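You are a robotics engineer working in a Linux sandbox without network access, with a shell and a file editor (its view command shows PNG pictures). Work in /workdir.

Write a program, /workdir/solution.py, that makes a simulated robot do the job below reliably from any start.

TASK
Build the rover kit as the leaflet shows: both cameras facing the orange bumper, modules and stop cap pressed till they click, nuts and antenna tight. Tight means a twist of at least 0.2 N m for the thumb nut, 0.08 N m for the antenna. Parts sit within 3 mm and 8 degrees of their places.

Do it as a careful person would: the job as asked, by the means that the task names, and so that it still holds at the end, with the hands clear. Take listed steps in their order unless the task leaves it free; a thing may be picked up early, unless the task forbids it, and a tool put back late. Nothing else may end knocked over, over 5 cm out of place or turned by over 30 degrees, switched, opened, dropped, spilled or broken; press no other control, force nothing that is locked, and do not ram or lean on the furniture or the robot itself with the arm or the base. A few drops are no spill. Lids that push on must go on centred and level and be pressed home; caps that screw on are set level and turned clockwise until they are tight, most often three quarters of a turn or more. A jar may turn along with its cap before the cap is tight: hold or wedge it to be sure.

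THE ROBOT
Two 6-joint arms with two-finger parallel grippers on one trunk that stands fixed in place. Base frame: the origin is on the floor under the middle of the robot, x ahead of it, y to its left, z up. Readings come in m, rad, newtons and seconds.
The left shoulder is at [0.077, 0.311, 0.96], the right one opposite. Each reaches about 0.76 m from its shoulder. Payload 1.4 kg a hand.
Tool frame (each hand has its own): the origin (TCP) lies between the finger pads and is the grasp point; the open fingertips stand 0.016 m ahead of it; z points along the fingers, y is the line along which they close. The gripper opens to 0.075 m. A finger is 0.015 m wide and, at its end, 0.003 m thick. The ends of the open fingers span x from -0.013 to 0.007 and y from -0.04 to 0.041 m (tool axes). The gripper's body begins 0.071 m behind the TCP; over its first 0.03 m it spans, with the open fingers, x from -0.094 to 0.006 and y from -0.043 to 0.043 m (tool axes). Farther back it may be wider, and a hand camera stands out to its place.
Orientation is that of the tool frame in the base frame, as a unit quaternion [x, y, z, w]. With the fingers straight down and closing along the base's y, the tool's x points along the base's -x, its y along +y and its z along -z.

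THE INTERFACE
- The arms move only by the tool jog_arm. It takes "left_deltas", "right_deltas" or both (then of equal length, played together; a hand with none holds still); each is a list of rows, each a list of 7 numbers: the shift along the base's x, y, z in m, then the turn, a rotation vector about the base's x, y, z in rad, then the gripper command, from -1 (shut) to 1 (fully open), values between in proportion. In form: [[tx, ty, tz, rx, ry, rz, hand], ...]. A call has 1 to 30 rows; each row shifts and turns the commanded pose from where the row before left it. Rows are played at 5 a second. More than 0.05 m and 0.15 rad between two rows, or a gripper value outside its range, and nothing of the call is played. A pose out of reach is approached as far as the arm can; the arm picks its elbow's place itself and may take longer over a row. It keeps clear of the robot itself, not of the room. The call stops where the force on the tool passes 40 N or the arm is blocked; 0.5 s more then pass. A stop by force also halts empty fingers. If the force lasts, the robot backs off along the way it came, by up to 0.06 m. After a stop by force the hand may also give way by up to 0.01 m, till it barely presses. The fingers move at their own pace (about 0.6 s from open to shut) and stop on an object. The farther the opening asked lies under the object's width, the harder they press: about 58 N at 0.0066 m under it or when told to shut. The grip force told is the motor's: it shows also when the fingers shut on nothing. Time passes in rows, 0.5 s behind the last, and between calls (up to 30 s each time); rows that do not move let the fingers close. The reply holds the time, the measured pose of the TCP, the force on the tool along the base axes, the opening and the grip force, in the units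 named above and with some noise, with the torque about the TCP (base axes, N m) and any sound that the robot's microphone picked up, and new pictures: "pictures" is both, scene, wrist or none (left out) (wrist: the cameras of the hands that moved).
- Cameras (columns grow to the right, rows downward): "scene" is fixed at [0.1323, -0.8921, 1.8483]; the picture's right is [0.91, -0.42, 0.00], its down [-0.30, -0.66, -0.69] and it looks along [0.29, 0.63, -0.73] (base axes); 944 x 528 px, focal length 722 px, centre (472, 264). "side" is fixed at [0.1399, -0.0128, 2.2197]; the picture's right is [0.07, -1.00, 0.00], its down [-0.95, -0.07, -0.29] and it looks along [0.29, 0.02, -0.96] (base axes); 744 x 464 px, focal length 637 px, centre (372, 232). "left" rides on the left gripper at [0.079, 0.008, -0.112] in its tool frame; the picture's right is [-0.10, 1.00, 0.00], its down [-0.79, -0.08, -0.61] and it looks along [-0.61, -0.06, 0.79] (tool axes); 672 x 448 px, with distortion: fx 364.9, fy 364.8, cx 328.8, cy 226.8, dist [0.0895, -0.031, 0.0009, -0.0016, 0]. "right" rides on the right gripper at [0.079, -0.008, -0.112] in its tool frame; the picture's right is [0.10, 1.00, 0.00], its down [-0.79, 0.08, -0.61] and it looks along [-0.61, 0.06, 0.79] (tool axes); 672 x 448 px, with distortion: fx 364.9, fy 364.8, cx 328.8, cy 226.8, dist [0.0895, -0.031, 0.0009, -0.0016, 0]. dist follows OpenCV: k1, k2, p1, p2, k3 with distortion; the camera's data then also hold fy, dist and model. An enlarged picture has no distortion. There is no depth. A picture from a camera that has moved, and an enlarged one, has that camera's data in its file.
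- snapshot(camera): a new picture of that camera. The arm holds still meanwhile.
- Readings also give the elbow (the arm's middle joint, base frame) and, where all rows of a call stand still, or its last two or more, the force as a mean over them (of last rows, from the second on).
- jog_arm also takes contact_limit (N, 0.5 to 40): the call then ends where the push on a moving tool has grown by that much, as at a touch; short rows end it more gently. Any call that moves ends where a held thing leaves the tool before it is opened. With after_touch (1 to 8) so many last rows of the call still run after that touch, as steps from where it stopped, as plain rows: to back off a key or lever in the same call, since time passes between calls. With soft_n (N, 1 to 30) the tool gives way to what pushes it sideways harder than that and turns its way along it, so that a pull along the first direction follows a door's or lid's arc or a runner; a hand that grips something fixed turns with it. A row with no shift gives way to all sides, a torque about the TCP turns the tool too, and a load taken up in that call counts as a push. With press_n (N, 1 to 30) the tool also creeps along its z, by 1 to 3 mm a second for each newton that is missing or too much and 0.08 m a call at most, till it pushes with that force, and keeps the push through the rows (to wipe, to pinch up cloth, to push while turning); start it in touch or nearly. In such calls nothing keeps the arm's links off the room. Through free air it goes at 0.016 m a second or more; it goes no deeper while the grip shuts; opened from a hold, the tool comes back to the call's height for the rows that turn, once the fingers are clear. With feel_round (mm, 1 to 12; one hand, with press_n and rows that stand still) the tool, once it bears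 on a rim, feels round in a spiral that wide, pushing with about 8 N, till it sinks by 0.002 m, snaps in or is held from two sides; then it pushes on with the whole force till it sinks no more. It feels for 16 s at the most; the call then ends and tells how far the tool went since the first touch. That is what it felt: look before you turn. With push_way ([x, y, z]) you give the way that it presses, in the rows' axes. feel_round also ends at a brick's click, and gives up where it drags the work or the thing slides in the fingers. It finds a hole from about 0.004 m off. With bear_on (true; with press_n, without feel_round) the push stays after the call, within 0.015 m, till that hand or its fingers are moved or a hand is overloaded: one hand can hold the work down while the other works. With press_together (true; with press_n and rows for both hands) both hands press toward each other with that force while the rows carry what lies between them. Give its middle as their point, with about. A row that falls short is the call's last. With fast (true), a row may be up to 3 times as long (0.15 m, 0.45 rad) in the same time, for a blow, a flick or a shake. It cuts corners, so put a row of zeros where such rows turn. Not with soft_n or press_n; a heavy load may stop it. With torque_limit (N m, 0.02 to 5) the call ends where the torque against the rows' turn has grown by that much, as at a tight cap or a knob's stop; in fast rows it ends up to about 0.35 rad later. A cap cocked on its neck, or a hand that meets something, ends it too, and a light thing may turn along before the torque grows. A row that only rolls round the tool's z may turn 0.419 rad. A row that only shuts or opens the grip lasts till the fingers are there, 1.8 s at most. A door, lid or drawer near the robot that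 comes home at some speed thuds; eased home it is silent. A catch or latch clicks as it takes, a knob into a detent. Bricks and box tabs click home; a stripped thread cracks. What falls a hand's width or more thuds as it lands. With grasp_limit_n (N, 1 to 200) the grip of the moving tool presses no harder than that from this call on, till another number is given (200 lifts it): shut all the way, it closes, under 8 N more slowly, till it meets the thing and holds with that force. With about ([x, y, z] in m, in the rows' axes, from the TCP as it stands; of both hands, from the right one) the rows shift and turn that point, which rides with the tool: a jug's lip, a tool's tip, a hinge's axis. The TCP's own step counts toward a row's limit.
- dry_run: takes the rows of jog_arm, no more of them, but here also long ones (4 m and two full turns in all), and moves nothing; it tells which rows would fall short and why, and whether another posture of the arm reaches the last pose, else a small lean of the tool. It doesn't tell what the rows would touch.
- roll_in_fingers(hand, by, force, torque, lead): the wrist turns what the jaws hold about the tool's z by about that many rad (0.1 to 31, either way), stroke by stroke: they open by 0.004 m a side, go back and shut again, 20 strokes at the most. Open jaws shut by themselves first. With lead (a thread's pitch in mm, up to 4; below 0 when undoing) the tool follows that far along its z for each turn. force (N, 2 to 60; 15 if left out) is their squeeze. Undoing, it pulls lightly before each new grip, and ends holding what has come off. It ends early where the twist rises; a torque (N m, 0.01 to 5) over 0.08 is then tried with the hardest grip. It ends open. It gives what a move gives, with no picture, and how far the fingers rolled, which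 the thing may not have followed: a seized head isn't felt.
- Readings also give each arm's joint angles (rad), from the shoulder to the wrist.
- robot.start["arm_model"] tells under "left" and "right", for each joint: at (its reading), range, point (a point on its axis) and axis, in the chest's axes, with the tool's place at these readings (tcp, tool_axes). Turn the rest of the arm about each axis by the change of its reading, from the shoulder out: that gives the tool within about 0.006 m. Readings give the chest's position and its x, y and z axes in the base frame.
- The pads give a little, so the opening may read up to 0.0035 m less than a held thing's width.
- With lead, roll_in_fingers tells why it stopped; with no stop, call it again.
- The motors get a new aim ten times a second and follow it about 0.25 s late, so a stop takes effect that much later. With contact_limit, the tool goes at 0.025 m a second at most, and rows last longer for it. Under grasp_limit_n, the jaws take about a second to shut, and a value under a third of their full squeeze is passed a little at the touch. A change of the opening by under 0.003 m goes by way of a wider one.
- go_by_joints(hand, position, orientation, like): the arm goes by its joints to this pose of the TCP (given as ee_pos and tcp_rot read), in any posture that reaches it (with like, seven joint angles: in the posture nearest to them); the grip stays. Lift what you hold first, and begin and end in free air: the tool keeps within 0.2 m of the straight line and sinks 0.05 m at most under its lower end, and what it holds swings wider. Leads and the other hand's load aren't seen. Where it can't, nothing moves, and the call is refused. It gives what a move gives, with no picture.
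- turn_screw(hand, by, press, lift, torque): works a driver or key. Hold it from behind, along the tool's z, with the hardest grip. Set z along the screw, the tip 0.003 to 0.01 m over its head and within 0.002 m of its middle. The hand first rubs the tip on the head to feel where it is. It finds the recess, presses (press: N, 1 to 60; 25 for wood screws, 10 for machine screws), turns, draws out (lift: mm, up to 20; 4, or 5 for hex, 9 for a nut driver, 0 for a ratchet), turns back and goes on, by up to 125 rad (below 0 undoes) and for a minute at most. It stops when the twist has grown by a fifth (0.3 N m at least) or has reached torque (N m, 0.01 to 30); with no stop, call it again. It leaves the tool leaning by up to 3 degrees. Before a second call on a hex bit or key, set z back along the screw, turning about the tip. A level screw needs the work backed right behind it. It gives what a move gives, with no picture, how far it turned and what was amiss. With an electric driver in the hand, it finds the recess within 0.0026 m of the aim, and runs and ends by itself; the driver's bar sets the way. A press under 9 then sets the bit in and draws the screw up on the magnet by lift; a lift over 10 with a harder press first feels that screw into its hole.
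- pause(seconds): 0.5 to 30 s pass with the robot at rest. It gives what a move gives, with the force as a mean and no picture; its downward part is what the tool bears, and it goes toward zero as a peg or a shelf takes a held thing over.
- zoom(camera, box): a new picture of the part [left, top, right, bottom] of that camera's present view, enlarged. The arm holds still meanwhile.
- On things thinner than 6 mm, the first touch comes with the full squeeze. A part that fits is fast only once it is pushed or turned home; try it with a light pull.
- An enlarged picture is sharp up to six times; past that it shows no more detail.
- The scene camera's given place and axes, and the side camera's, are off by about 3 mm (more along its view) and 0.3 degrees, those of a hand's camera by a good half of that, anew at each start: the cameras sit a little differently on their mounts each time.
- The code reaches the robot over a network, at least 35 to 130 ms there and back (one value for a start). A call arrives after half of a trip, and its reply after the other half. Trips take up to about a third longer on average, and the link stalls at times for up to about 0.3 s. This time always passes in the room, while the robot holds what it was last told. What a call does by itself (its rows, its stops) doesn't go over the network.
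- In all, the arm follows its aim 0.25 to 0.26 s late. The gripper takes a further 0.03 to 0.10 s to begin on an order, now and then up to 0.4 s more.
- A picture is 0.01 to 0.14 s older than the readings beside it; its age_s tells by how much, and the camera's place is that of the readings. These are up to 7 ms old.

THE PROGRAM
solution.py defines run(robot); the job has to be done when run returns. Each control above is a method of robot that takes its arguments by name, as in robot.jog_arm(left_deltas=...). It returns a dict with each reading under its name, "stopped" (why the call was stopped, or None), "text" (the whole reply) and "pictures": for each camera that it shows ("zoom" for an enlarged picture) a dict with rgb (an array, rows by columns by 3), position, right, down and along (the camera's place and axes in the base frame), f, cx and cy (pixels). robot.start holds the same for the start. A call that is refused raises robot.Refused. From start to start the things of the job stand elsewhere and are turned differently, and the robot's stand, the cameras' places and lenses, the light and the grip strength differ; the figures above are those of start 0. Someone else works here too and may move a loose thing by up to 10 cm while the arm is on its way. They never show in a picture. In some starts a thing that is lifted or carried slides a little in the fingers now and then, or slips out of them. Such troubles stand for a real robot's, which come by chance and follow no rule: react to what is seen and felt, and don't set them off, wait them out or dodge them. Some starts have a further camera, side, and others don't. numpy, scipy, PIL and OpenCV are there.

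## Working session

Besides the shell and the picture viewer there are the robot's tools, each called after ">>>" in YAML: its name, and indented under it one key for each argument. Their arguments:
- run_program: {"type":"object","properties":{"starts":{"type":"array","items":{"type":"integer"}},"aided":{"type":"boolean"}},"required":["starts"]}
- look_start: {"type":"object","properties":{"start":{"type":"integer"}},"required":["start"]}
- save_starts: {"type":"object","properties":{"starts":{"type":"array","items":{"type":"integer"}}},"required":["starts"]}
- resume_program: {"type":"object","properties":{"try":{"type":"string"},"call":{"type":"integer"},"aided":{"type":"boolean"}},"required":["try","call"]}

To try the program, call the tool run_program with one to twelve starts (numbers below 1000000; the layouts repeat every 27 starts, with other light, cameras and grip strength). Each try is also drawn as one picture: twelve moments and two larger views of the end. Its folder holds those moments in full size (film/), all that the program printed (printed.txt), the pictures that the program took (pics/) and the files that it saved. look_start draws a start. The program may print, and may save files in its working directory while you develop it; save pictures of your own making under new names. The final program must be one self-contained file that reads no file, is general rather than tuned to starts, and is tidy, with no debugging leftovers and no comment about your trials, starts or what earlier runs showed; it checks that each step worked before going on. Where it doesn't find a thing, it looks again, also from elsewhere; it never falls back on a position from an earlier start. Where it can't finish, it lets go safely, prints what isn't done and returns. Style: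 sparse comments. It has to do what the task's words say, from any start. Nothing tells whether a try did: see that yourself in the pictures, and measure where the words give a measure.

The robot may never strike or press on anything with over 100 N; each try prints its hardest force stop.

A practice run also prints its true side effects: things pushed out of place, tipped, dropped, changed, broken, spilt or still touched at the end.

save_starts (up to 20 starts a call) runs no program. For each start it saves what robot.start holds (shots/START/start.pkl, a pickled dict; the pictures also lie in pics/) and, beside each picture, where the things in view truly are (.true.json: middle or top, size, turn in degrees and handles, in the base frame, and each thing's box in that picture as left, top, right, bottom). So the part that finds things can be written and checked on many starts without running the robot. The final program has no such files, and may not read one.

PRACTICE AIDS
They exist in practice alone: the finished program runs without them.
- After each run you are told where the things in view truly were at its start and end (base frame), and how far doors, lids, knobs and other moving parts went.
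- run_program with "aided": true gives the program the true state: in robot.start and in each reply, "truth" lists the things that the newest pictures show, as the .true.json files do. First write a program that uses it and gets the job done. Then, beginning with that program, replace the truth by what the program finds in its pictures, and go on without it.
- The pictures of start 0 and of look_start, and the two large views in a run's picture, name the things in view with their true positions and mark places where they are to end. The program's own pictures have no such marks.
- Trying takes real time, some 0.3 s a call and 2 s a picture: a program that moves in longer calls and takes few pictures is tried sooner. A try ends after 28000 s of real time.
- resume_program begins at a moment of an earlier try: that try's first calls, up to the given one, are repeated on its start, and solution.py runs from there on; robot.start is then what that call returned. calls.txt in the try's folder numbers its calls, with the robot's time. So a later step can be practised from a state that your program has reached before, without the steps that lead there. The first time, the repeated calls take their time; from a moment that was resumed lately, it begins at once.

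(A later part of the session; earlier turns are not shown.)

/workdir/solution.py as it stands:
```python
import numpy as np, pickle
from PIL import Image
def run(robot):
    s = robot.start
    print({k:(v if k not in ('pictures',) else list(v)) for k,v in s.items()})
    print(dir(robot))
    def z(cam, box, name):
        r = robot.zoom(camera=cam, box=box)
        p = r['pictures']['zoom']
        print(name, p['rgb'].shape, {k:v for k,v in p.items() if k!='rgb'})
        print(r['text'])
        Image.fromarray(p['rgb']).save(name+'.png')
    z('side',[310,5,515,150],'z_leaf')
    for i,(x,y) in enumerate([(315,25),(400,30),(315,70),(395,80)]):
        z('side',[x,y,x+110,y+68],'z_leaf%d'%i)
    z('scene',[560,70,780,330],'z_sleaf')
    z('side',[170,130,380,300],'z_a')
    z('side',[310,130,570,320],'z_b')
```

View /tmp/m0.png

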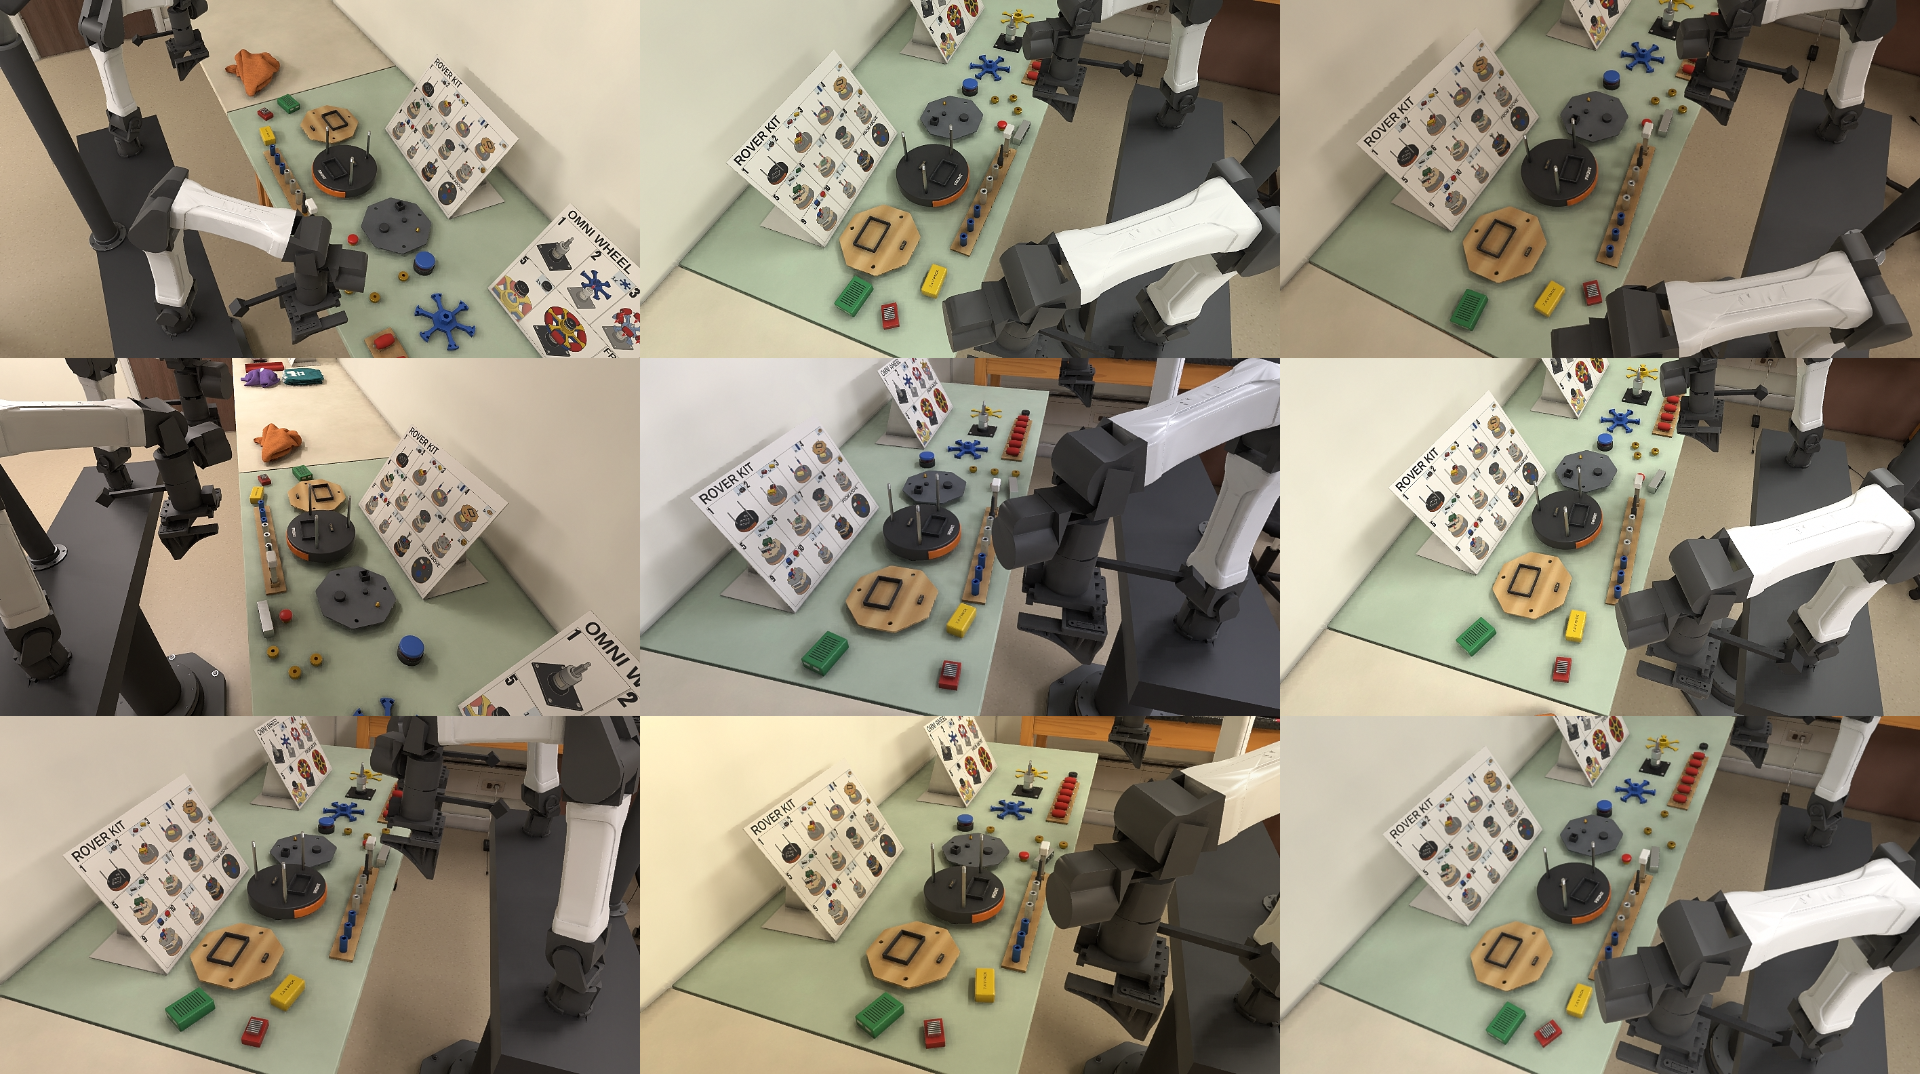

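View /tmp/m1.png

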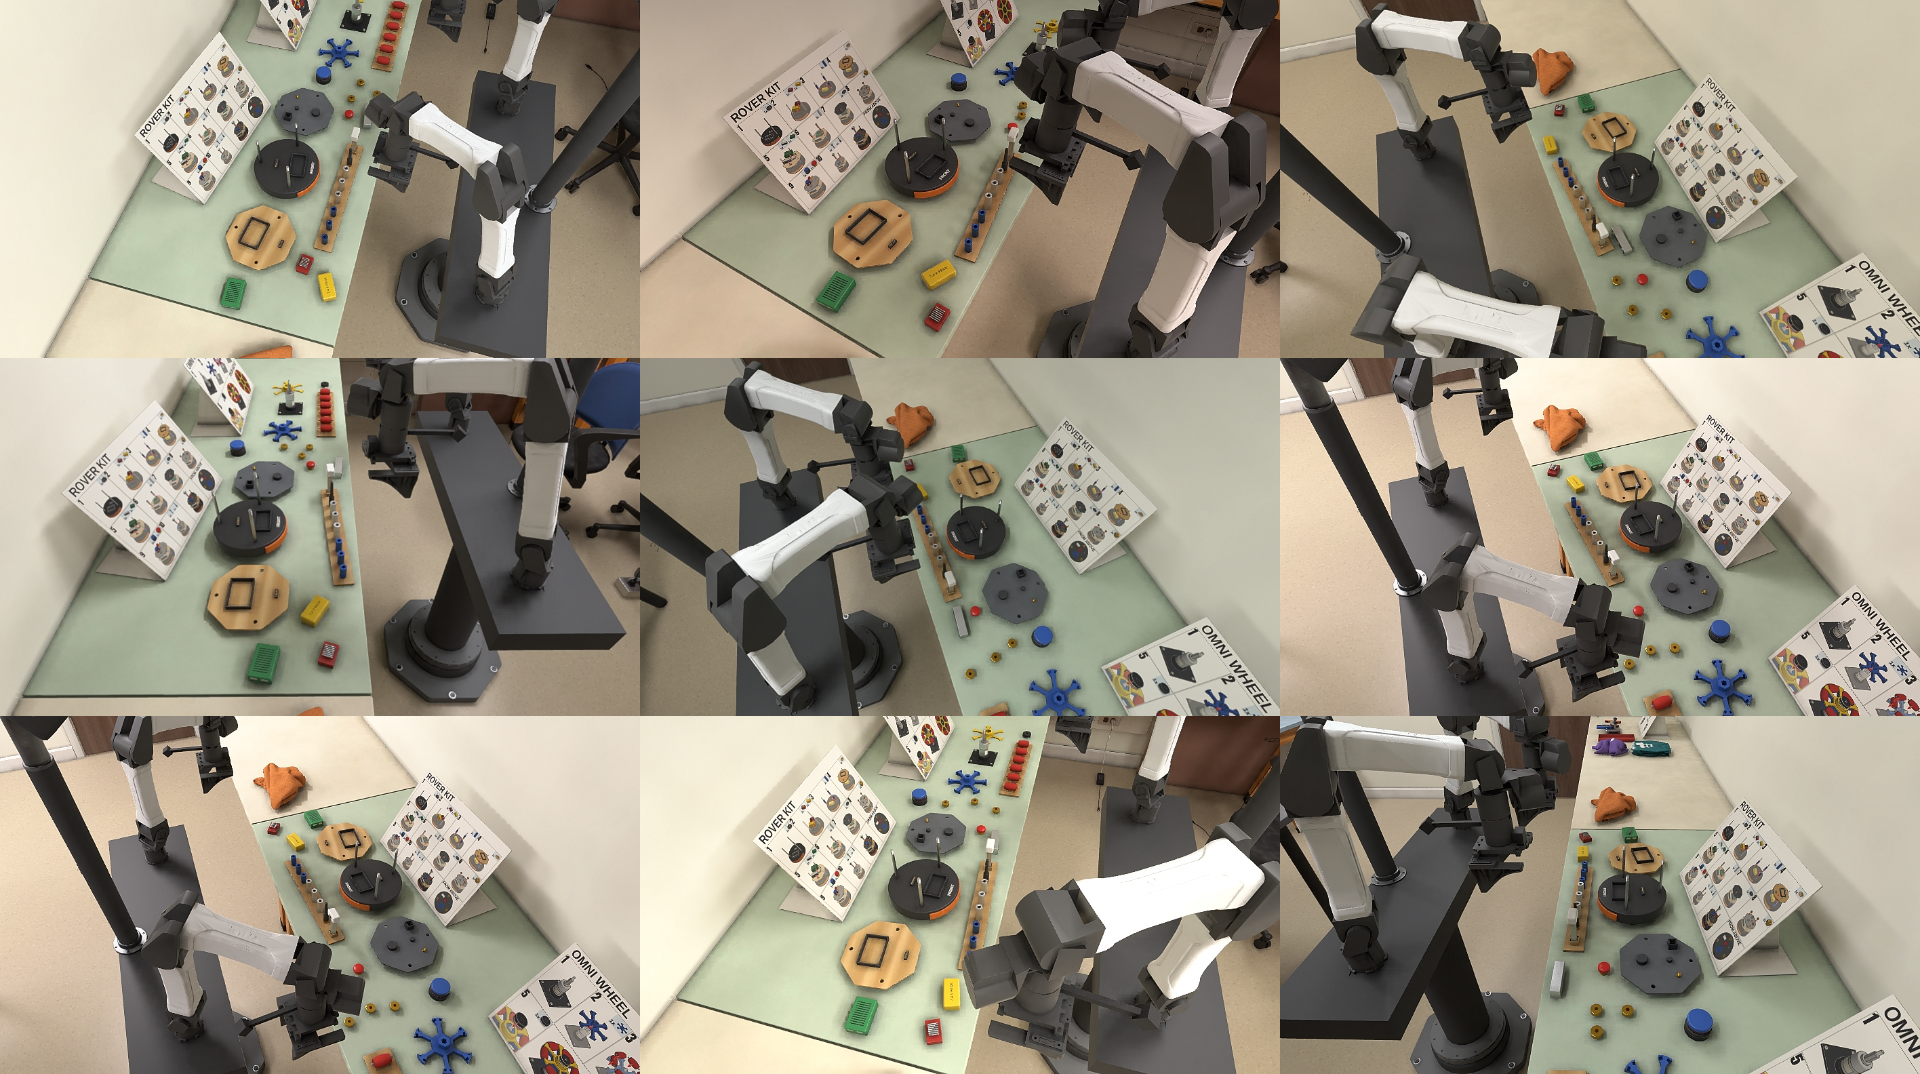

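```bash
cd /workdir; cat > /tmp/a.py <<'EOF'
import pickle, json, numpy as np, cv2, os
from collections import defaultdict
R=defaultdict(list)
for s in range(17):
    seen={}
    for c in ['scene','side','left','right']:
        for t in json.load(open(f'shots/{s}/pics/000_{c}.true.json'))['things']:
            seen[(t['name'],tuple(t['centre']))]=t
    for t in seen.values(): R[t['name']].append((s,t))
for n,l in R.items():
    print(n, set(tuple(t['size']) for s,t in l), set(tuple(t['foot_top_z']) for s,t in l), set(k for s,t in l for k in t))
    if 'spacer' not in n: print('   ',' '.join(f"{s}:({t['centre'][0]:.2f},{t['centre'][1]:.2f},{t['yaw']:.0f})" for s,t in l))
EOF
python3 /tmp/a.py
```

```text
rover base {(0.196, 0.196, 0.16)} {(0.74, 0.9)} {'name', 'yaw', 'tilt', 'foot_top_z', 'centre', 'box', 'size'}
    0:(0.64,0.04,-88) 1:(0.62,0.04,-94) 2:(0.66,0.04,-79) 3:(0.62,0.05,-93) 4:(0.64,0.04,-91) 5:(0.65,0.03,-84) 6:(0.64,0.04,-87) 7:(0.63,0.05,-88) 8:(0.64,0.04,-96) 9:(0.67,0.04,-82) 10:(0.68,0.04,-97) 11:(0.64,0.03,-93) 12:(0.69,0.05,-88) 13:(0.62,0.04,-86) 14:(0.68,0.04,-88) 15:(0.62,0.05,-91) 16:(0.62,0.03,-89)
short spacer {(0.018, 0.018, 0.036)} {(0.748, 0.784)} {'name', 'yaw', 'tilt', 'foot_top_z', 'centre', 'box', 'size'}
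long spacer {(0.018, 0.018, 0.05)} {(0.748, 0.798)} {'name', 'yaw', 'tilt', 'foot_top_z', 'centre', 'box', 'size'}
plywood deck {(0.185, 0.185, 0.017)} {(0.756, 0.773)} {'name', 'yaw', 'tilt', 'foot_top_z', 'centre', 'box', 'size'}
    0:(0.69,0.27,-87) 1:(0.67,0.27,-90) 2:(0.69,0.27,-89) 3:(0.65,0.27,-89) 4:(0.63,0.27,-90) 5:(0.67,0.25,-87) 6:(0.67,0.27,-90) 7:(0.67,0.27,-94) 8:(0.70,0.27,-90) 9:(0.67,0.27,-97) 10:(0.68,0.27,-97) 11:(0.66,0.26,-84) 12:(0.67,0.27,-90) 13:(0.71,0.28,-89) 14:(0.68,0.28,-95) 15:(0.67,0.27,-84) 16:(0.65,0.26,-78)
top deck {(0.185, 0.185, 0.023)} {(0.756, 0.779)} {'name', 'yaw', 'tilt', 'foot_top_z', 'centre', 'box', 'size'}
    0:(0.68,-0.20,-89) 1:(0.67,-0.20,-87) 2:(0.67,-0.19,-90) 3:(0.67,-0.17,-87) 4:(0.67,-0.20,-85) 5:(0.67,-0.19,-95) 6:(0.68,-0.19,-87) 7:(0.67,-0.18,-100) 8:(0.69,-0.21,-90) 9:(0.68,-0.20,-93) 10:(0.69,-0.19,-99) 11:(0.68,-0.19,-87) 12:(0.68,-0.19,-91) 13:(0.66,-0.20,-90) 14:(0.68,-0.19,-88) 15:(0.66,-0.19,-84) 16:(0.67,-0.20,-88)
rover battery {(0.07, 0.038, 0.026)} {(0.74, 0.766)} {'name', 'yaw', 'tilt', 'foot_top_z', 'centre', 'box', 'size'}
    0:(0.48,0.30,-94) 1:(0.50,0.32,-89) 2:(0.53,0.34,-96) 3:(0.46,0.32,-103) 4:(0.47,0.29,-102) 5:(0.53,0.33,-82) 6:(0.53,0.33,-104) 7:(0.50,0.30,-74) 8:(0.50,0.32,-88) 9:(0.46,0.35,-62) 10:(0.48,0.29,-119) 11:(0.45,0.28,-94) 12:(0.51,0.31,-121) 13:(0.49,0.28,-78) 14:(0.52,0.33,-77) 15:(0.47,0.33,-74) 16:(0.46,0.29,-87)
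rover computer {(0.076, 0.05, 0.026)} {(0.74, 0.766)} {'name', 'yaw', 'tilt', 'foot_top_z', 'centre', 'box', 'size'}
    0:(0.61,0.43,-78) 1:(0.65,0.42,-97) 2:(0.68,0.44,-85) 3:(0.63,0.42,-74) 4:(0.71,0.43,-103) 5:(0.74,0.42,-112) 6:(0.69,0.42,-117) 7:(0.66,0.43,-111) 8:(0.63,0.43,-98) 9:(0.69,0.44,-85) 10:(0.66,0.43,-86) 11:(0.64,0.43,-93) 12:(0.62,0.44,-100) 13:(0.70,0.43,-104) 14:(0.62,0.43,-88) 15:(0.65,0.43,-87) 16:(0.63,0.43,-82)
camera mast {(0.04, 0.022, 0.102)} {(0.748, 0.85)} {'name', 'yaw', 'tilt', 'foot_top_z', 'centre', 'box', 'size'}
    0:(0.46,-0.10,-91) 1:(0.46,-0.12,-92) 2:(0.49,-0.13,-83) 3:(0.47,-0.09,-89) 4:(0.48,-0.12,-88) 5:(0.48,-0.10,-85) 6:(0.47,-0.14,-88) 7:(0.47,-0.11,-89) 8:(0.48,-0.09,-89) 9:(0.49,-0.10,-91) 10:(0.49,-0.12,-84) 11:(0.48,-0.14,-86) 12:(0.47,-0.12,-85) 13:(0.48,-0.13,-89) 14:(0.50,-0.09,-86) 15:(0.47,-0.09,-86) 16:(0.46,-0.13,-92)
motor driver {(0.05, 0.034, 0.025)} {(0.74, 0.765)} {'name', 'yaw', 'tilt', 'foot_top_z', 'centre', 'box', 'size'}
    0:(0.52,0.42,-72) 1:(0.56,0.43,-57) 2:(0.45,0.29,-52) 3:(0.49,0.42,-75) 4:(0.46,0.42,-86) 5:(0.52,0.43,-79) 6:(0.55,0.43,-86) 7:(0.56,0.43,-63) 8:(0.53,0.42,-119) 9:(0.53,0.31,-97) 10:(0.44,0.38,-93) 11:(0.53,0.44,-116) 12:(0.48,0.41,-108) 13:(0.49,0.44,-95) 14:(0.47,0.44,-123) 15:(0.48,0.42,-67) 16:(0.46,0.41,-67)
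stereo camera {(0.088, 0.024, 0.026)} {(0.74, 0.766)} {'name', 'yaw', 'tilt', 'foot_top_z', 'centre', 'box', 'size'}
    0:(0.45,-0.23,-113) 1:(0.44,-0.22,-96) 2:(0.47,-0.25,-85) 3:(0.44,-0.20,-85) 4:(0.44,-0.26,-79) 5:(0.44,-0.21,-101) 6:(0.45,-0.23,-90) 7:(0.47,-0.21,-105) 8:(0.47,-0.18,-76) 9:(0.47,-0.24,-82) 10:(0.47,-0.25,-62) 11:(0.54,-0.15,-87) 12:(0.44,-0.25,-96) 13:(0.47,-0.23,-95) 14:(0.45,-0.25,-64) 15:(0.47,-0.20,-82) 16:(0.43,-0.25,-91)
thumb nut {(0.026, 0.026, 0.016)} {(0.74, 0.756)} {'name', 'yaw', 'tilt', 'foot_top_z', 'centre', 'box', 'size'}
    0:(0.47,-0.33,163) 0:(0.51,-0.38,-170) 1:(0.48,-0.31,-157) 1:(0.51,-0.36,166) 2:(0.49,-0.38,-162) 2:(0.44,-0.33,-175) 3:(0.45,-0.29,143) 3:(0.54,-0.32,-168) 4:(0.45,-0.36,-164) 4:(0.52,-0.35,159) 5:(0.48,-0.36,164) 5:(0.53,-0.32,173) 6:(0.47,-0.39,-171) 6:(0.52,-0.34,-178) 7:(0.43,-0.31,179) 7:(0.67,-0.33,160) 8:(0.50,-0.40,175) 8:(0.44,-0.26,178) 9:(0.47,-0.34,157) 9:(0.53,-0.38,160) 10:(0.44,-0.35,147) 10:(0.53,-0.30,-159) 11:(0.48,-0.35,-173) 11:(0.56,-0.39,167) 12:(0.54,-0.38,169) 12:(0.63,-0.39,-162) 13:(0.45,-0.37,178) 13:(0.53,-0.35,157) 14:(0.44,-0.37,160) 14:(0.51,-0.35,143) 15:(0.58,-0.39,-177) 15:(0.50,-0.36,-163) 16:(0.53,-0.38,158) 16:(0.53,-0.33,165)
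```

```bash
mkdir -p /workdir/dev && cd /workdir/dev && cat > kin0.py <<'EOF'
import numpy as np, pickle
from scipy.spatial.transform import Rotation as Rot
np.set_printoptions(precision=4,suppress=True,linewidth=160)
def rv(v): return Rot.from_rotvec(v).as_matrix()
class Kin:
    def __init__(s,m,chest):
        k=[0,1,3,4,5,6]
        s.at=np.array(m['at'])[k]; s.rng=np.array(m['range'])[k]
        s.pt=np.array(m['point'])[k]+chest; s.ax=np.array(m['axis'])[k]; s.ax/=np.linalg.norm(s.ax,axis=1)[:,None]
        s.p=np.array(m['tcp'])+chest; s.R=Rot.from_matrix(np.array(m['tool_axes']).T).as_matrix()
    def fk(s,q):
        R=np.eye(3);t=np.zeros(3);P=[];A=[]
        for i in range(6):
            P.append(R@s.pt[i]+t);A.append(R@s.ax[i])
            r=rv(s.ax[i]*(q[i]-s.at[i]))
            t=R@(s.pt[i]-r@s.pt[i])+t;R=R@r
        return R@s.p+t,R@s.R,np.array(P),np.array(A)
    def ik(s,p,R,q):
        q=np.array(q,float)
        for it in range(80):
            a,B,P,A=s.fk(q)
            e=np.r_[p-a,0.2*Rot.from_matrix(R@B.T).as_rotvec()]
            if np.linalg.norm(e)<1e-5:break
            J=np.vstack([np.cross(A,a-P).T,0.2*A.T])
            d=np.linalg.solve(J.T@J+1e-4*np.eye(6),J.T@e)
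            d*=min(1,0.4/np.abs(d).max())
            q=np.clip(q+d,s.rng[:,0],s.rng[:,1])
        return q,np.linalg.norm(e)
def ori(az,tilt,roll=0):
    R0=np.array([[-1,0,0],[0,1,0],[0,0,-1.]])
    return rv([0,0,az])@rv([0,-tilt,0])@R0@rv([0,0,roll])
if __name__=='__main__':
    d=pickle.load(open('../shots/0/start.pkl','rb'))
    K={h:Kin(d['arm_model'][h],np.array(d['chest position'])) for h in('left','right')}
    for h in K:
        k=K[h]; a,B,P,A=k.fk(np.array([0,0,np.pi/2,np.pi/2*0,np.pi/2,0]));print(h,a,'\n',B,'\n',P,'\n',A)
    k=K['left']
    for z in (0.76,0.8,0.88,0.95):
      for roll in (0,90,115):
        out=[]
        for tilt in (0,15,30,45,60,75,90):
            best=0;q=k.at.copy();q[0]=0;q[5]=0
            for r in np.arange(0.35,0.8,0.005):
                q,e=k.ik(np.array([0.06+r,0.3,z]),ori(0,np.radians(tilt),np.radians(roll)),q)
                if e<1e-4: best=r
            out.append(round(float(best),3))
        print(z,roll,out)
EOF
python3 kin0.py
```

```text
left [0.5653 0.2999 1.24  ] 
 [[ 0.0001  0.0001  1.    ]
 [ 0.      1.     -0.0001]
 [-1.      0.      0.0001]] 
 [[0.06   0.3    0.919 ]
 [0.08   0.3    0.9599]
 [0.08   0.2999 1.2239]
 [0.325  0.3    1.2839]
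 [0.3989 0.3    1.3235]
 [0.4343 0.3    1.284 ]] 
 [[ 0.      0.     -1.    ]
 [ 0.      1.      0.    ]
 [ 0.      1.     -0.    ]
 [ 0.      1.     -0.    ]
 [-0.0002  0.      1.    ]
 [-1.      0.0001 -0.0001]]
right [ 0.5653 -0.3     1.2398] 
 [[-0.     -0.0002  1.    ]
 [ 0.0001  1.      0.0002]
 [-1.      0.0001 -0.    ]] 
 [[ 0.06   -0.3     0.919 ]
 [ 0.08   -0.2999  0.9599]
 [ 0.0801 -0.3     1.2239]
 [ 0.325  -0.3     1.2839]
 [ 0.3989 -0.3     1.3234]
 [ 0.4343 -0.2999  1.2839]] 
 [[ 0.      0.      1.    ]
 [-0.0001  1.      0.    ]
 [-0.0001  1.      0.    ]
 [-0.0001  1.      0.    ]
 [-0.0001 -0.     -1.    ]
 [ 1.      0.0002 -0.    ]]
0.76 0 [0.49, 0.55, 0.615, 0.675, 0.72, 0.745, 0.75]
0.76 90 [0.53, 0.595, 0.65, 0.7, 0.735, 0.745, 0.0]
0.76 115 [0.55, 0.61, 0.67, 0.715, 0.74, 0.745, 0.0]
0.8 0 [0.485, 0.545, 0.61, 0.67, 0.72, 0.75, 0.76]
0.8 90 [0.525, 0.59, 0.65, 0.7, 0.74, 0.755, 0.0]
0.8 115 [0.545, 0.61, 0.665, 0.715, 0.745, 0.755, 0.0]
0.88 0 [0.46, 0.525, 0.595, 0.66, 0.715, 0.755, 0.775]
0.88 90 [0.505, 0.57, 0.635, 0.695, 0.74, 0.765, 0.765]
0.88 115 [0.52, 0.59, 0.655, 0.71, 0.75, 0.77, 0.0]
0.95 0 [0.415, 0.5, 0.565, 0.635, 0.7, 0.745, 0.775]
0.95 90 [0.455, 0.545, 0.615, 0.675, 0.73, 0.76, 0.77]
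0.95 115 [0.475, 0.565, 0.635, 0.695, 0.74, 0.77, 0.77]
```

```bash
cd /workdir/dev && cat > base0.py <<'EOF'
import numpy as np, pickle, cv2
from scipy.spatial.transform import Rotation as Rot
np.set_printoptions(precision=4,suppress=True,linewidth=160)
def rv(v): return Rot.from_rotvec(v).as_matrix()
def ori(az,tilt,roll=0):
    R0=np.array([[-1,0,0],[0,1,0],[0,0,-1.]])
    return rv([0,0,np.radians(az)])@rv([0,-np.radians(tilt),0])@R0@rv([0,0,np.radians(roll)])
def proj(p,X):
    d=np.asarray(X,float)-p['position']
    z=d@p['along']
    return np.stack([p['f']*(d@p['right'])/z+p['cx'],p['f']*(d@p['down'])/z+p['cy']],-1)
class B:
    def __init__(s,robot):
        s.r=robot; s.last=robot.start; s.log=[]
        s.cmd={h:s.pose(h) for h in('left','right')}
        s.g={h:s.last[h+'_grip_width']/0.075*2-1 for h in('left','right')}
        s.g={h:min(1,max(-1,v)) for h,v in s.g.items()}
        s.pics=dict(robot.start['pictures'])
    def pose(s,h): return np.array(s.last[h+'_ee_pos']),Rot.from_quat(s.last[h+'_tcp_rot']).as_matrix()
    def call(s,name,tag='',**k):
        r=getattr(s.r,name)(**k)
        if 'left_ee_pos' in r or 'right_ee_pos' in r: s.last={**s.last,**r}
        s.log.append((name,tag,k,r))
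        return r
    def save(s): pickle.dump(s.log,open('log.pkl','wb'))
    def move(s,h,p=None,R=None,g=None,step=0.03,rot=0.12,hold=0,tag='',**k):
        p0,R0=s.cmd[h]
        p=p0 if p is None else np.array(p,float); R=R0 if R is None else R
        if g is not None: s.g[h]=g
        w=Rot.from_matrix(R@R0.T).as_rotvec()
        n=int(max(1,np.ceil(np.linalg.norm(p-p0)/step),np.ceil(np.linalg.norm(w)/rot)))
        rows=[list(map(float,np.r_[(p-p0)/n,w/n,s.g[h]]))]*n+[[0,0,0,0,0,0,s.g[h]]]*hold
        for i in range(0,len(rows),30):
            r=s.call('jog_arm',tag,**{h+'_deltas':rows[i:i+30]},**k)
            if r['stopped']: break
        s.cmd[h]=(p,R)
        a,A=s.pose(h)
        print(tag,'t',r['time'],'err',(a-p)*1000,np.degrees(Rot.from_matrix(A@R.T).as_rotvec()).round(1),'F',r[h+'_contact_force'],'w',r[h+'_grip_width'],r['stopped'])
        return r
    def snap(s,c,name=None):
        r=s.call('snapshot',name,camera=c); p=r['pictures'][c]; s.pics[c]=p
        if name: cv2.imwrite(name+'.png',p['rgb'][...,::-1])
        return p
    def zoom(s,c,X,k=6,name=None,uv=None):
        p=s.pics[c]; H,W=p['rgb'].shape[:2]
        u,v=proj(p,X) if uv is None else uv
        w,h=W/k/2,H/k/2
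        u=min(max(u,w),W-w);v=min(max(v,h),H-h)
        r=s.call('zoom',name,camera=c,box=[int(u-w),int(v-h),int(u+w),int(v+h)]); z=r['pictures']['zoom']
        if name: cv2.imwrite(name+'.png',z['rgb'][...,::-1])
        return z
EOF
cat > e1.py <<'EOF'
def run(robot):
    b=B(robot)
    T={t['name']:np.array(t['centre']) for t in robot.start['truth']}
    for n,o in [('rover base',[0,0,-0.02]),('plywood deck',[0,0,0]),('top deck',[0,0,0])]:
        b.zoom('side',T[n]+o,4.5,'side_'+n.replace(' ','_'))
        b.zoom('scene',T[n]+o,4.5,'scene_'+n.replace(' ','_'))
    r=b.move('left',[0.30,0.4,1.0],hold=2,tag='a'); print(r['text']); print([k for k in r])
    r=b.move('left',hold=2,tag='a2')
    r=b.move('left',hold=2,tag='a3')
    b.move('left',[0.45,0.2,0.98],ori(-20,10),hold=2,tag='b')
    b.snap('left','l_b')
    b.move('left',[0.5,0.12,0.95],ori(-20,25),hold=2,tag='c')
    b.snap('left','l_c')
    b.zoom('left',[0.635,0.035,0.8],2,'l_c_z')
    b.zoom('scene',[0.5,0.12,1.03],3,'scene_hand')
    b.zoom('side',[0.5,0.12,1.03],3,'side_hand')
    b.move('right',[0.42,-0.25,0.9],ori(0,10),hold=2,tag='d')
    b.snap('right','r_d')
    b.move('right',[0.52,-0.25,0.88],ori(5,30),hold=2,tag='e')
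    b.snap('right','r_e')
    b.zoom('right',[0.68,-0.2,0.76],2,'r_e_z')
    b.move('right',g=-1,hold=4,tag='f')
    b.snap('right','r_f')
    b.move('right',[0.33,-0.12,0.85],ori(0,20),g=1,hold=2,tag='g')
    b.snap('right','r_g')
    b.zoom('right',[0.46,-0.08,0.79],2.5,'r_g_z')
    b.zoom('right',[0.45,-0.23,0.75],3,'r_g_z2')
    b.save()
EOF
cat base0.py e1.py > ../solution.py
```

```text
(no output)
```

>>> run_program:
  starts: [0]
  aided: true

```text
start 0: the program ran to its end; ended at 20 s after 27 calls; force stops 0; side effects: none; picture: runs/004_start0/film.png
truly, at the start (base frame, m): rover base middle [0.635, 0.035, 0.82], turned -88.0 degrees; short spacer middle [0.468, 0.217, 0.766], turned -91.0 degrees; long spacer middle [0.466, 0.083, 0.773], turned -91.0 degrees; short spacer middle [0.467, 0.173, 0.766], turned -91.0 degrees; long spacer middle [0.465, 0.038, 0.773], turned -91.0 degrees; short spacer middle [0.466, 0.128, 0.766], turned -91.0 degrees; long spacer middle [0.464, -0.007, 0.773], turned -91.0 degrees; plywood deck middle [0.694, 0.268, 0.764], turned -87.0 degrees; top deck middle [0.677, -0.204, 0.767], turned -89.0 degrees; rover battery middle [0.482, 0.305, 0.753], turned -94.0 degrees; rover computer middle [0.611, 0.434, 0.753], turned -78.0 degrees; camera mast middle [0.462, -0.105, 0.799], turned -91.0 degrees; motor driver middle [0.517, 0.421, 0.752], turned -72.0 degrees; stereo camera middle [0.451, -0.23, 0.753], turned -113.0 degrees; thumb nut middle [0.466, -0.328, 0.748], turned 163.0 degrees; thumb nut middle [0.514, -0.376, 0.748], turned -170.0 degrees
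truly, at the end (base frame, m): rover base middle [0.635, 0.035, 0.82], turned -88.0 degrees; short spacer middle [0.468, 0.217, 0.766], turned -91.0 degrees; long spacer middle [0.466, 0.083, 0.773], turned -91.0 degrees; short spacer middle [0.467, 0.173, 0.766], turned -91.0 degrees; long spacer middle [0.465, 0.038, 0.773], turned -91.0 degrees; short spacer middle [0.466, 0.128, 0.766], turned -91.0 degrees; long spacer middle [0.464, -0.007, 0.773], turned -91.0 degrees; plywood deck middle [0.694, 0.268, 0.764], turned -87.0 degrees; top deck middle [0.677, -0.204, 0.767], turned -89.0 degrees; rover battery middle [0.482, 0.305, 0.753], turned -94.0 degrees; rover computer middle [0.611, 0.434, 0.753], turned -78.0 degrees; camera mast middle [0.462, -0.105, 0.799], turned -91.0 degrees; motor driver middle [0.517, 0.421, 0.752], turned -72.0 degrees; stereo camera middle [0.451, -0.23, 0.753], turned -113.0 degrees; thumb nut middle [0.466, -0.328, 0.748], turned 163.0 degrees; thumb nut middle [0.514, -0.376, 0.748], turned -170.0 degrees
a t 2.4 err [-0.2 -0.4 -0.8] [-0.1 -0.3 -0.1] F [-0.8, 0.7, -0.6] w 0.0751 None
time: 2.4
left_ee_pos: [0.2998, 0.3996, 0.9992]
left_tcp_rot: [0.0, 1.0, 0.008, -0.001]
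left_contact_force: [-0.8, 0.7, -0.6]
left_mean force: [-2.34, -0.67, -1.68]
left_moment: [-0.02, -0.04, -0.02]
left_grip_width: 0.0751
left_finger_force: 0.1
left_joint angles: [-0.33, 0.108, 0.0, 1.635, 1.395, 1.585, -0.33]
left_elbow: [0.1076, 0.3155, 1.2212]
right_ee_pos: [0.2595, -0.4632, 0.9805]
right_tcp_rot: [0.001, 1.0, -0.004, -0.003]
right_contact_force: [-0.3, 0.3, -0.2]
right_mean force: [0.07, -0.25, -0.24]
right_moment: [0.03, 0.0, -0.03]
right_grip_width: 0.075
right_finger_force: 0.1
right_joint angles: [-0.586, 0.08, 0.0, 1.74, 1.323, 1.58, -0.585]
right_elbow: [0.0928, -0.3225, 1.2254]
left joints allow a turn about the tool's z of: [1.745, -2.443]
chest position: [-0.0, -0.0, 0.9599]
chest axes: [[1.0, 0.0, 0.0], [0.0, 1.0, 0.0], [0.0, 0.0, 1.0]]
['stopped', 'text', 'time', 'left_ee_pos', 'left_tcp_rot', 'left_contact_force', 'left_mean force', 'left_moment', 'left_grip_width', 'left_finger_force', 'left_joint angles', 'left_elbow', 'right_ee_pos', 'right_tcp_rot', 'right_contact_force', 'right_mean force', 'right_moment', 'right_grip_width', 'right_finger_force', 'right_joint angles', 'right_elbow', "left joints allow a turn about the tool's z of", 'chest position', 'chest axes', 'truth', 'pictures']
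a2 t 3.6 err [-0.1 -0.4 -0.7] [-0.1 -0.3 -0.1] F [-2.1, 0.3, -1.2] w 0.0751 None
a3 t 4.7 err [-0.1 -0.4 -0.7] [-0.1 -0.3 -0.1] F [-1.0, 0.0, -0.4] w 0.0751 None
b t 7.6 err [-0.5  1.5  1.6] [-0.  -0.2  0.1] F [5.7, -0.9, 1.8] w 0.0751 None
c t 9.4 err [0.6 1.5 3.2] [-0.  -0.2 -0.2] F [-0.6, 0.6, 0.1] w 0.0751 None
d t 12.9 err [-2.8 -0.5 -0.6] [0.2 0.4 0.4] F [-1.2, -0.6, -0.4] w 0.075 None
e t 14.9 err [-2.   0.7  1. ] [-0.3 -0.1  0. ] F [4.3, 1.5, 0.4] w 0.075 None
f t 17.1 err [-2.3  0.   0.2] [-0.2  0.1  0.1] F [-0.7, -0.2, 0.2] w 0.0 None
g t 19.8 err [-1.3 -0.9 -3.1] [0.4 0.1 0.3] F [0.9, 0.6, -0.4] w 0.0747 None
```

```bash
cd /workdir/runs/002*; cat printed.txt; ls
```

```text
dev
pics
runs
shots
solution.py
start0bash: cd: /workdir/runs/002*: No such file or directory
cat: printed.txt: No such file or directory
```

```bash
cd /workdir/runs/004*; ls; cat > /workdir/dev/mont.py <<'EOF'
import sys,cv2,numpy as np
out,cols,w=sys.argv[1],int(sys.argv[2]),int(sys.argv[3])
ims=[cv2.imread(f) for f in sys.argv[4:]]
ims=[cv2.resize(i,(w,int(i.shape[0]*w/i.shape[1])),interpolation=cv2.INTER_AREA) for i in ims]
h=max(i.shape[0] for i in ims)
ims=[np.pad(i,((0,h-i.shape[0]),(0,0),(0,0))) for i in ims]
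while len(ims)%cols: ims.append(ims[0]*0)
cv2.imwrite(out,np.vstack([np.hstack(ims[i:i+cols]) for i in range(0,len(ims),cols)]))
EOF
python3 /workdir/dev/mont.py /tmp/m.png 2 672 l_b.png l_c.png l_c_z.png r_d.png r_e.png r_e_z.png;python3 /workdir/dev/mont.py /tmp/m2.png 2 672 r_f.png r_g.png r_g_z.png r_g_z2.png scene_hand.png side_hand.png
```

```text
calls.txt
film
film.png
l_b.png
l_c.png
l_c_z.png
log.pkl
pics
printed.txt
r_d.png
r_e.png
r_e_z.png
r_f.png
r_g.png
r_g_z.png
r_g_z2.png
scene_hand.png
scene_plywood_deck.png
scene_rover_base.png
scene_top_deck.png
side_hand.png
side_plywood_deck.png
side_rover_base.png
side_top_deck.png
solution.py
```

View /tmp/m.png

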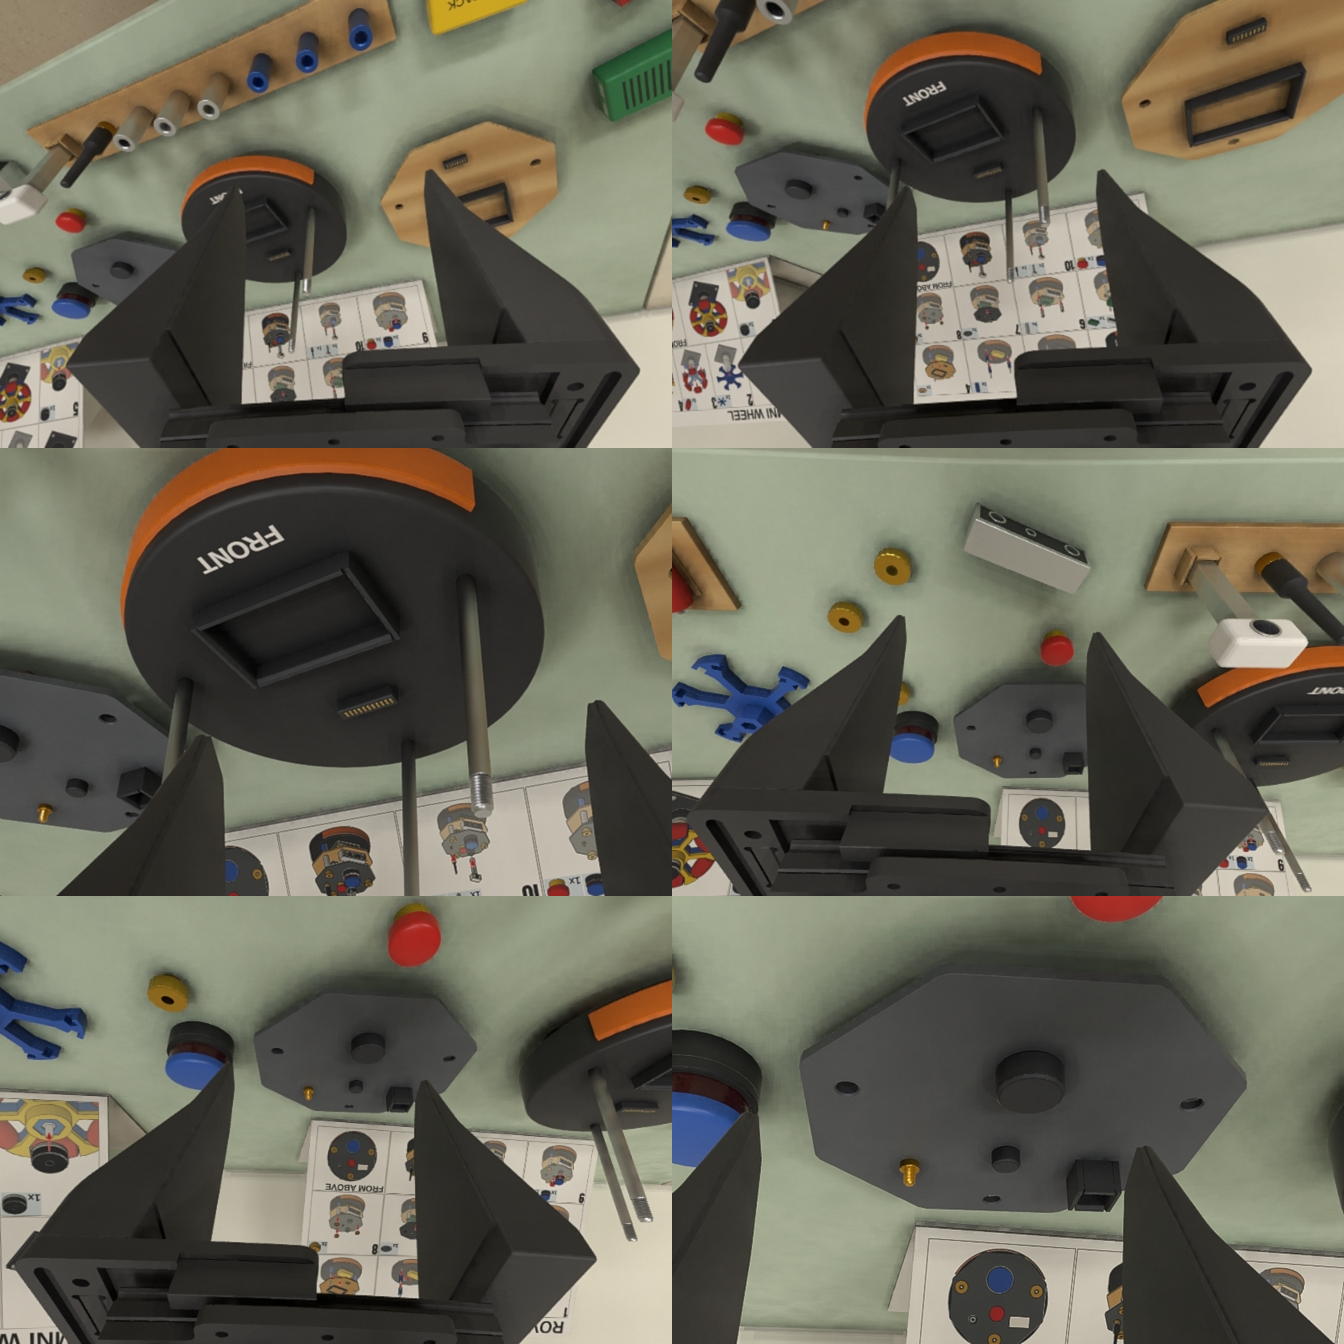

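View /tmp/m2.png

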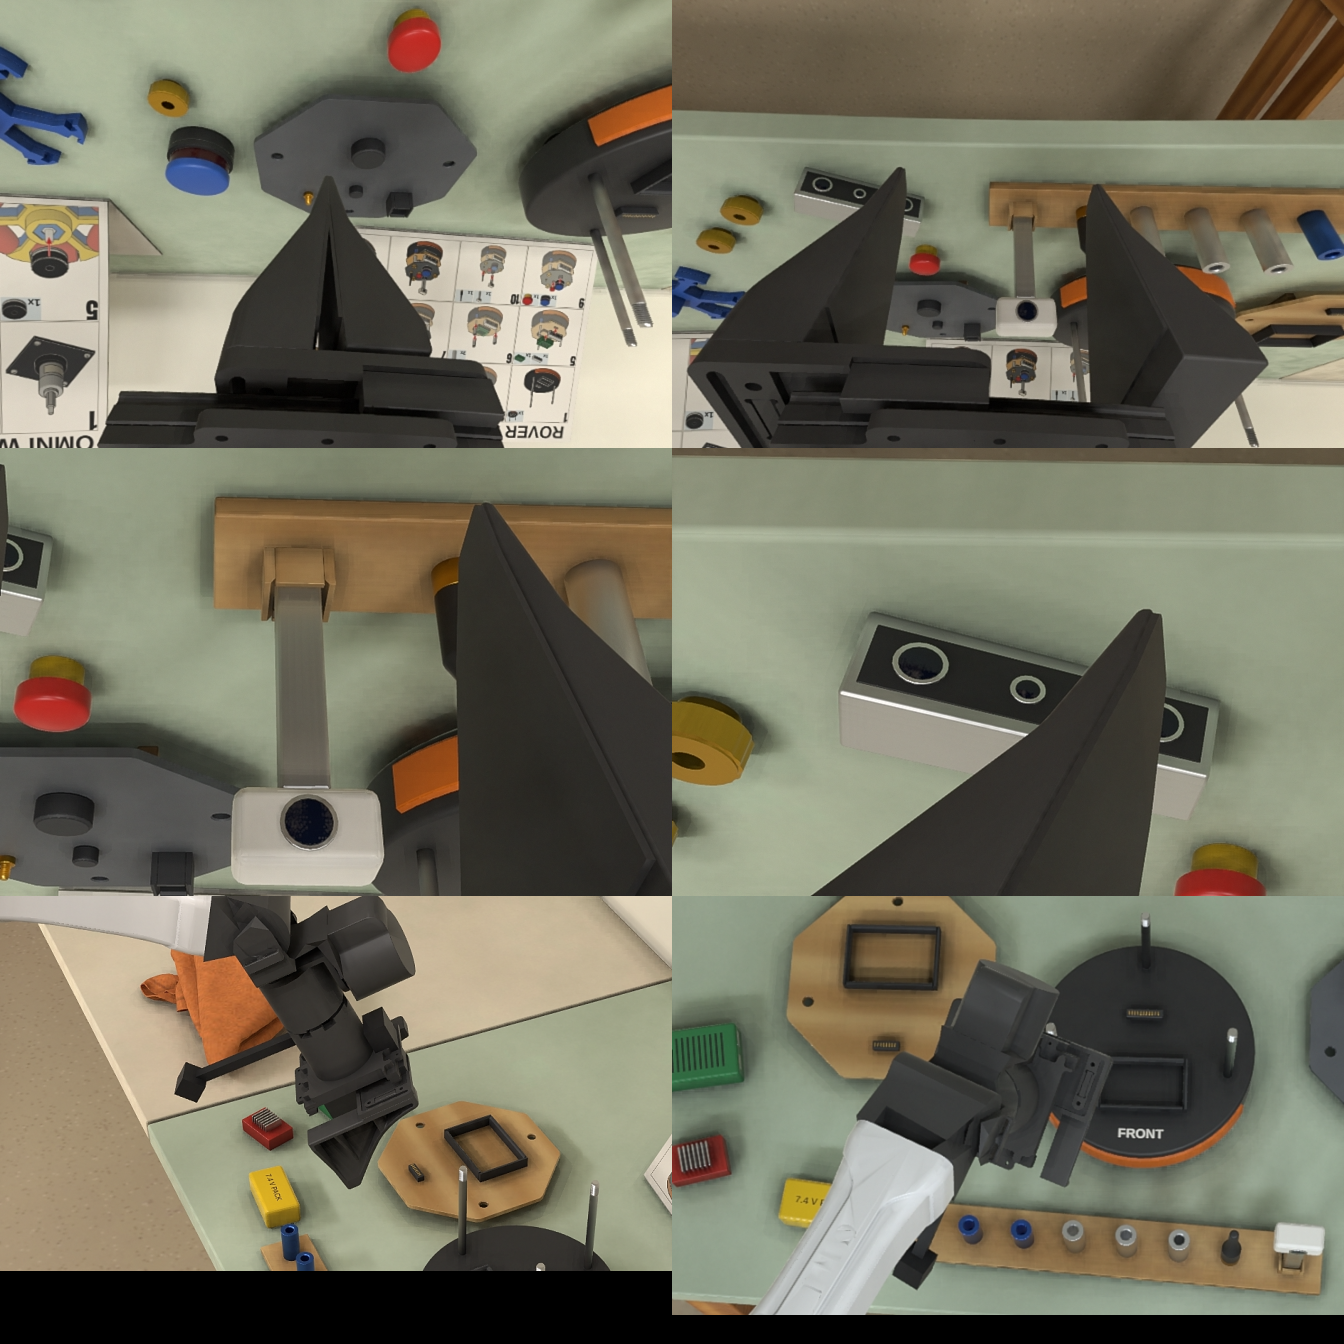

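```bash
cd /workdir/runs/004*; python3 /workdir/dev/mont.py /tmp/m.png 2 744 side_rover_base.png scene_rover_base.png side_plywood_deck.png scene_plywood_deck.png side_top_deck.png scene_top_deck.png
```

```text
(no output)
```

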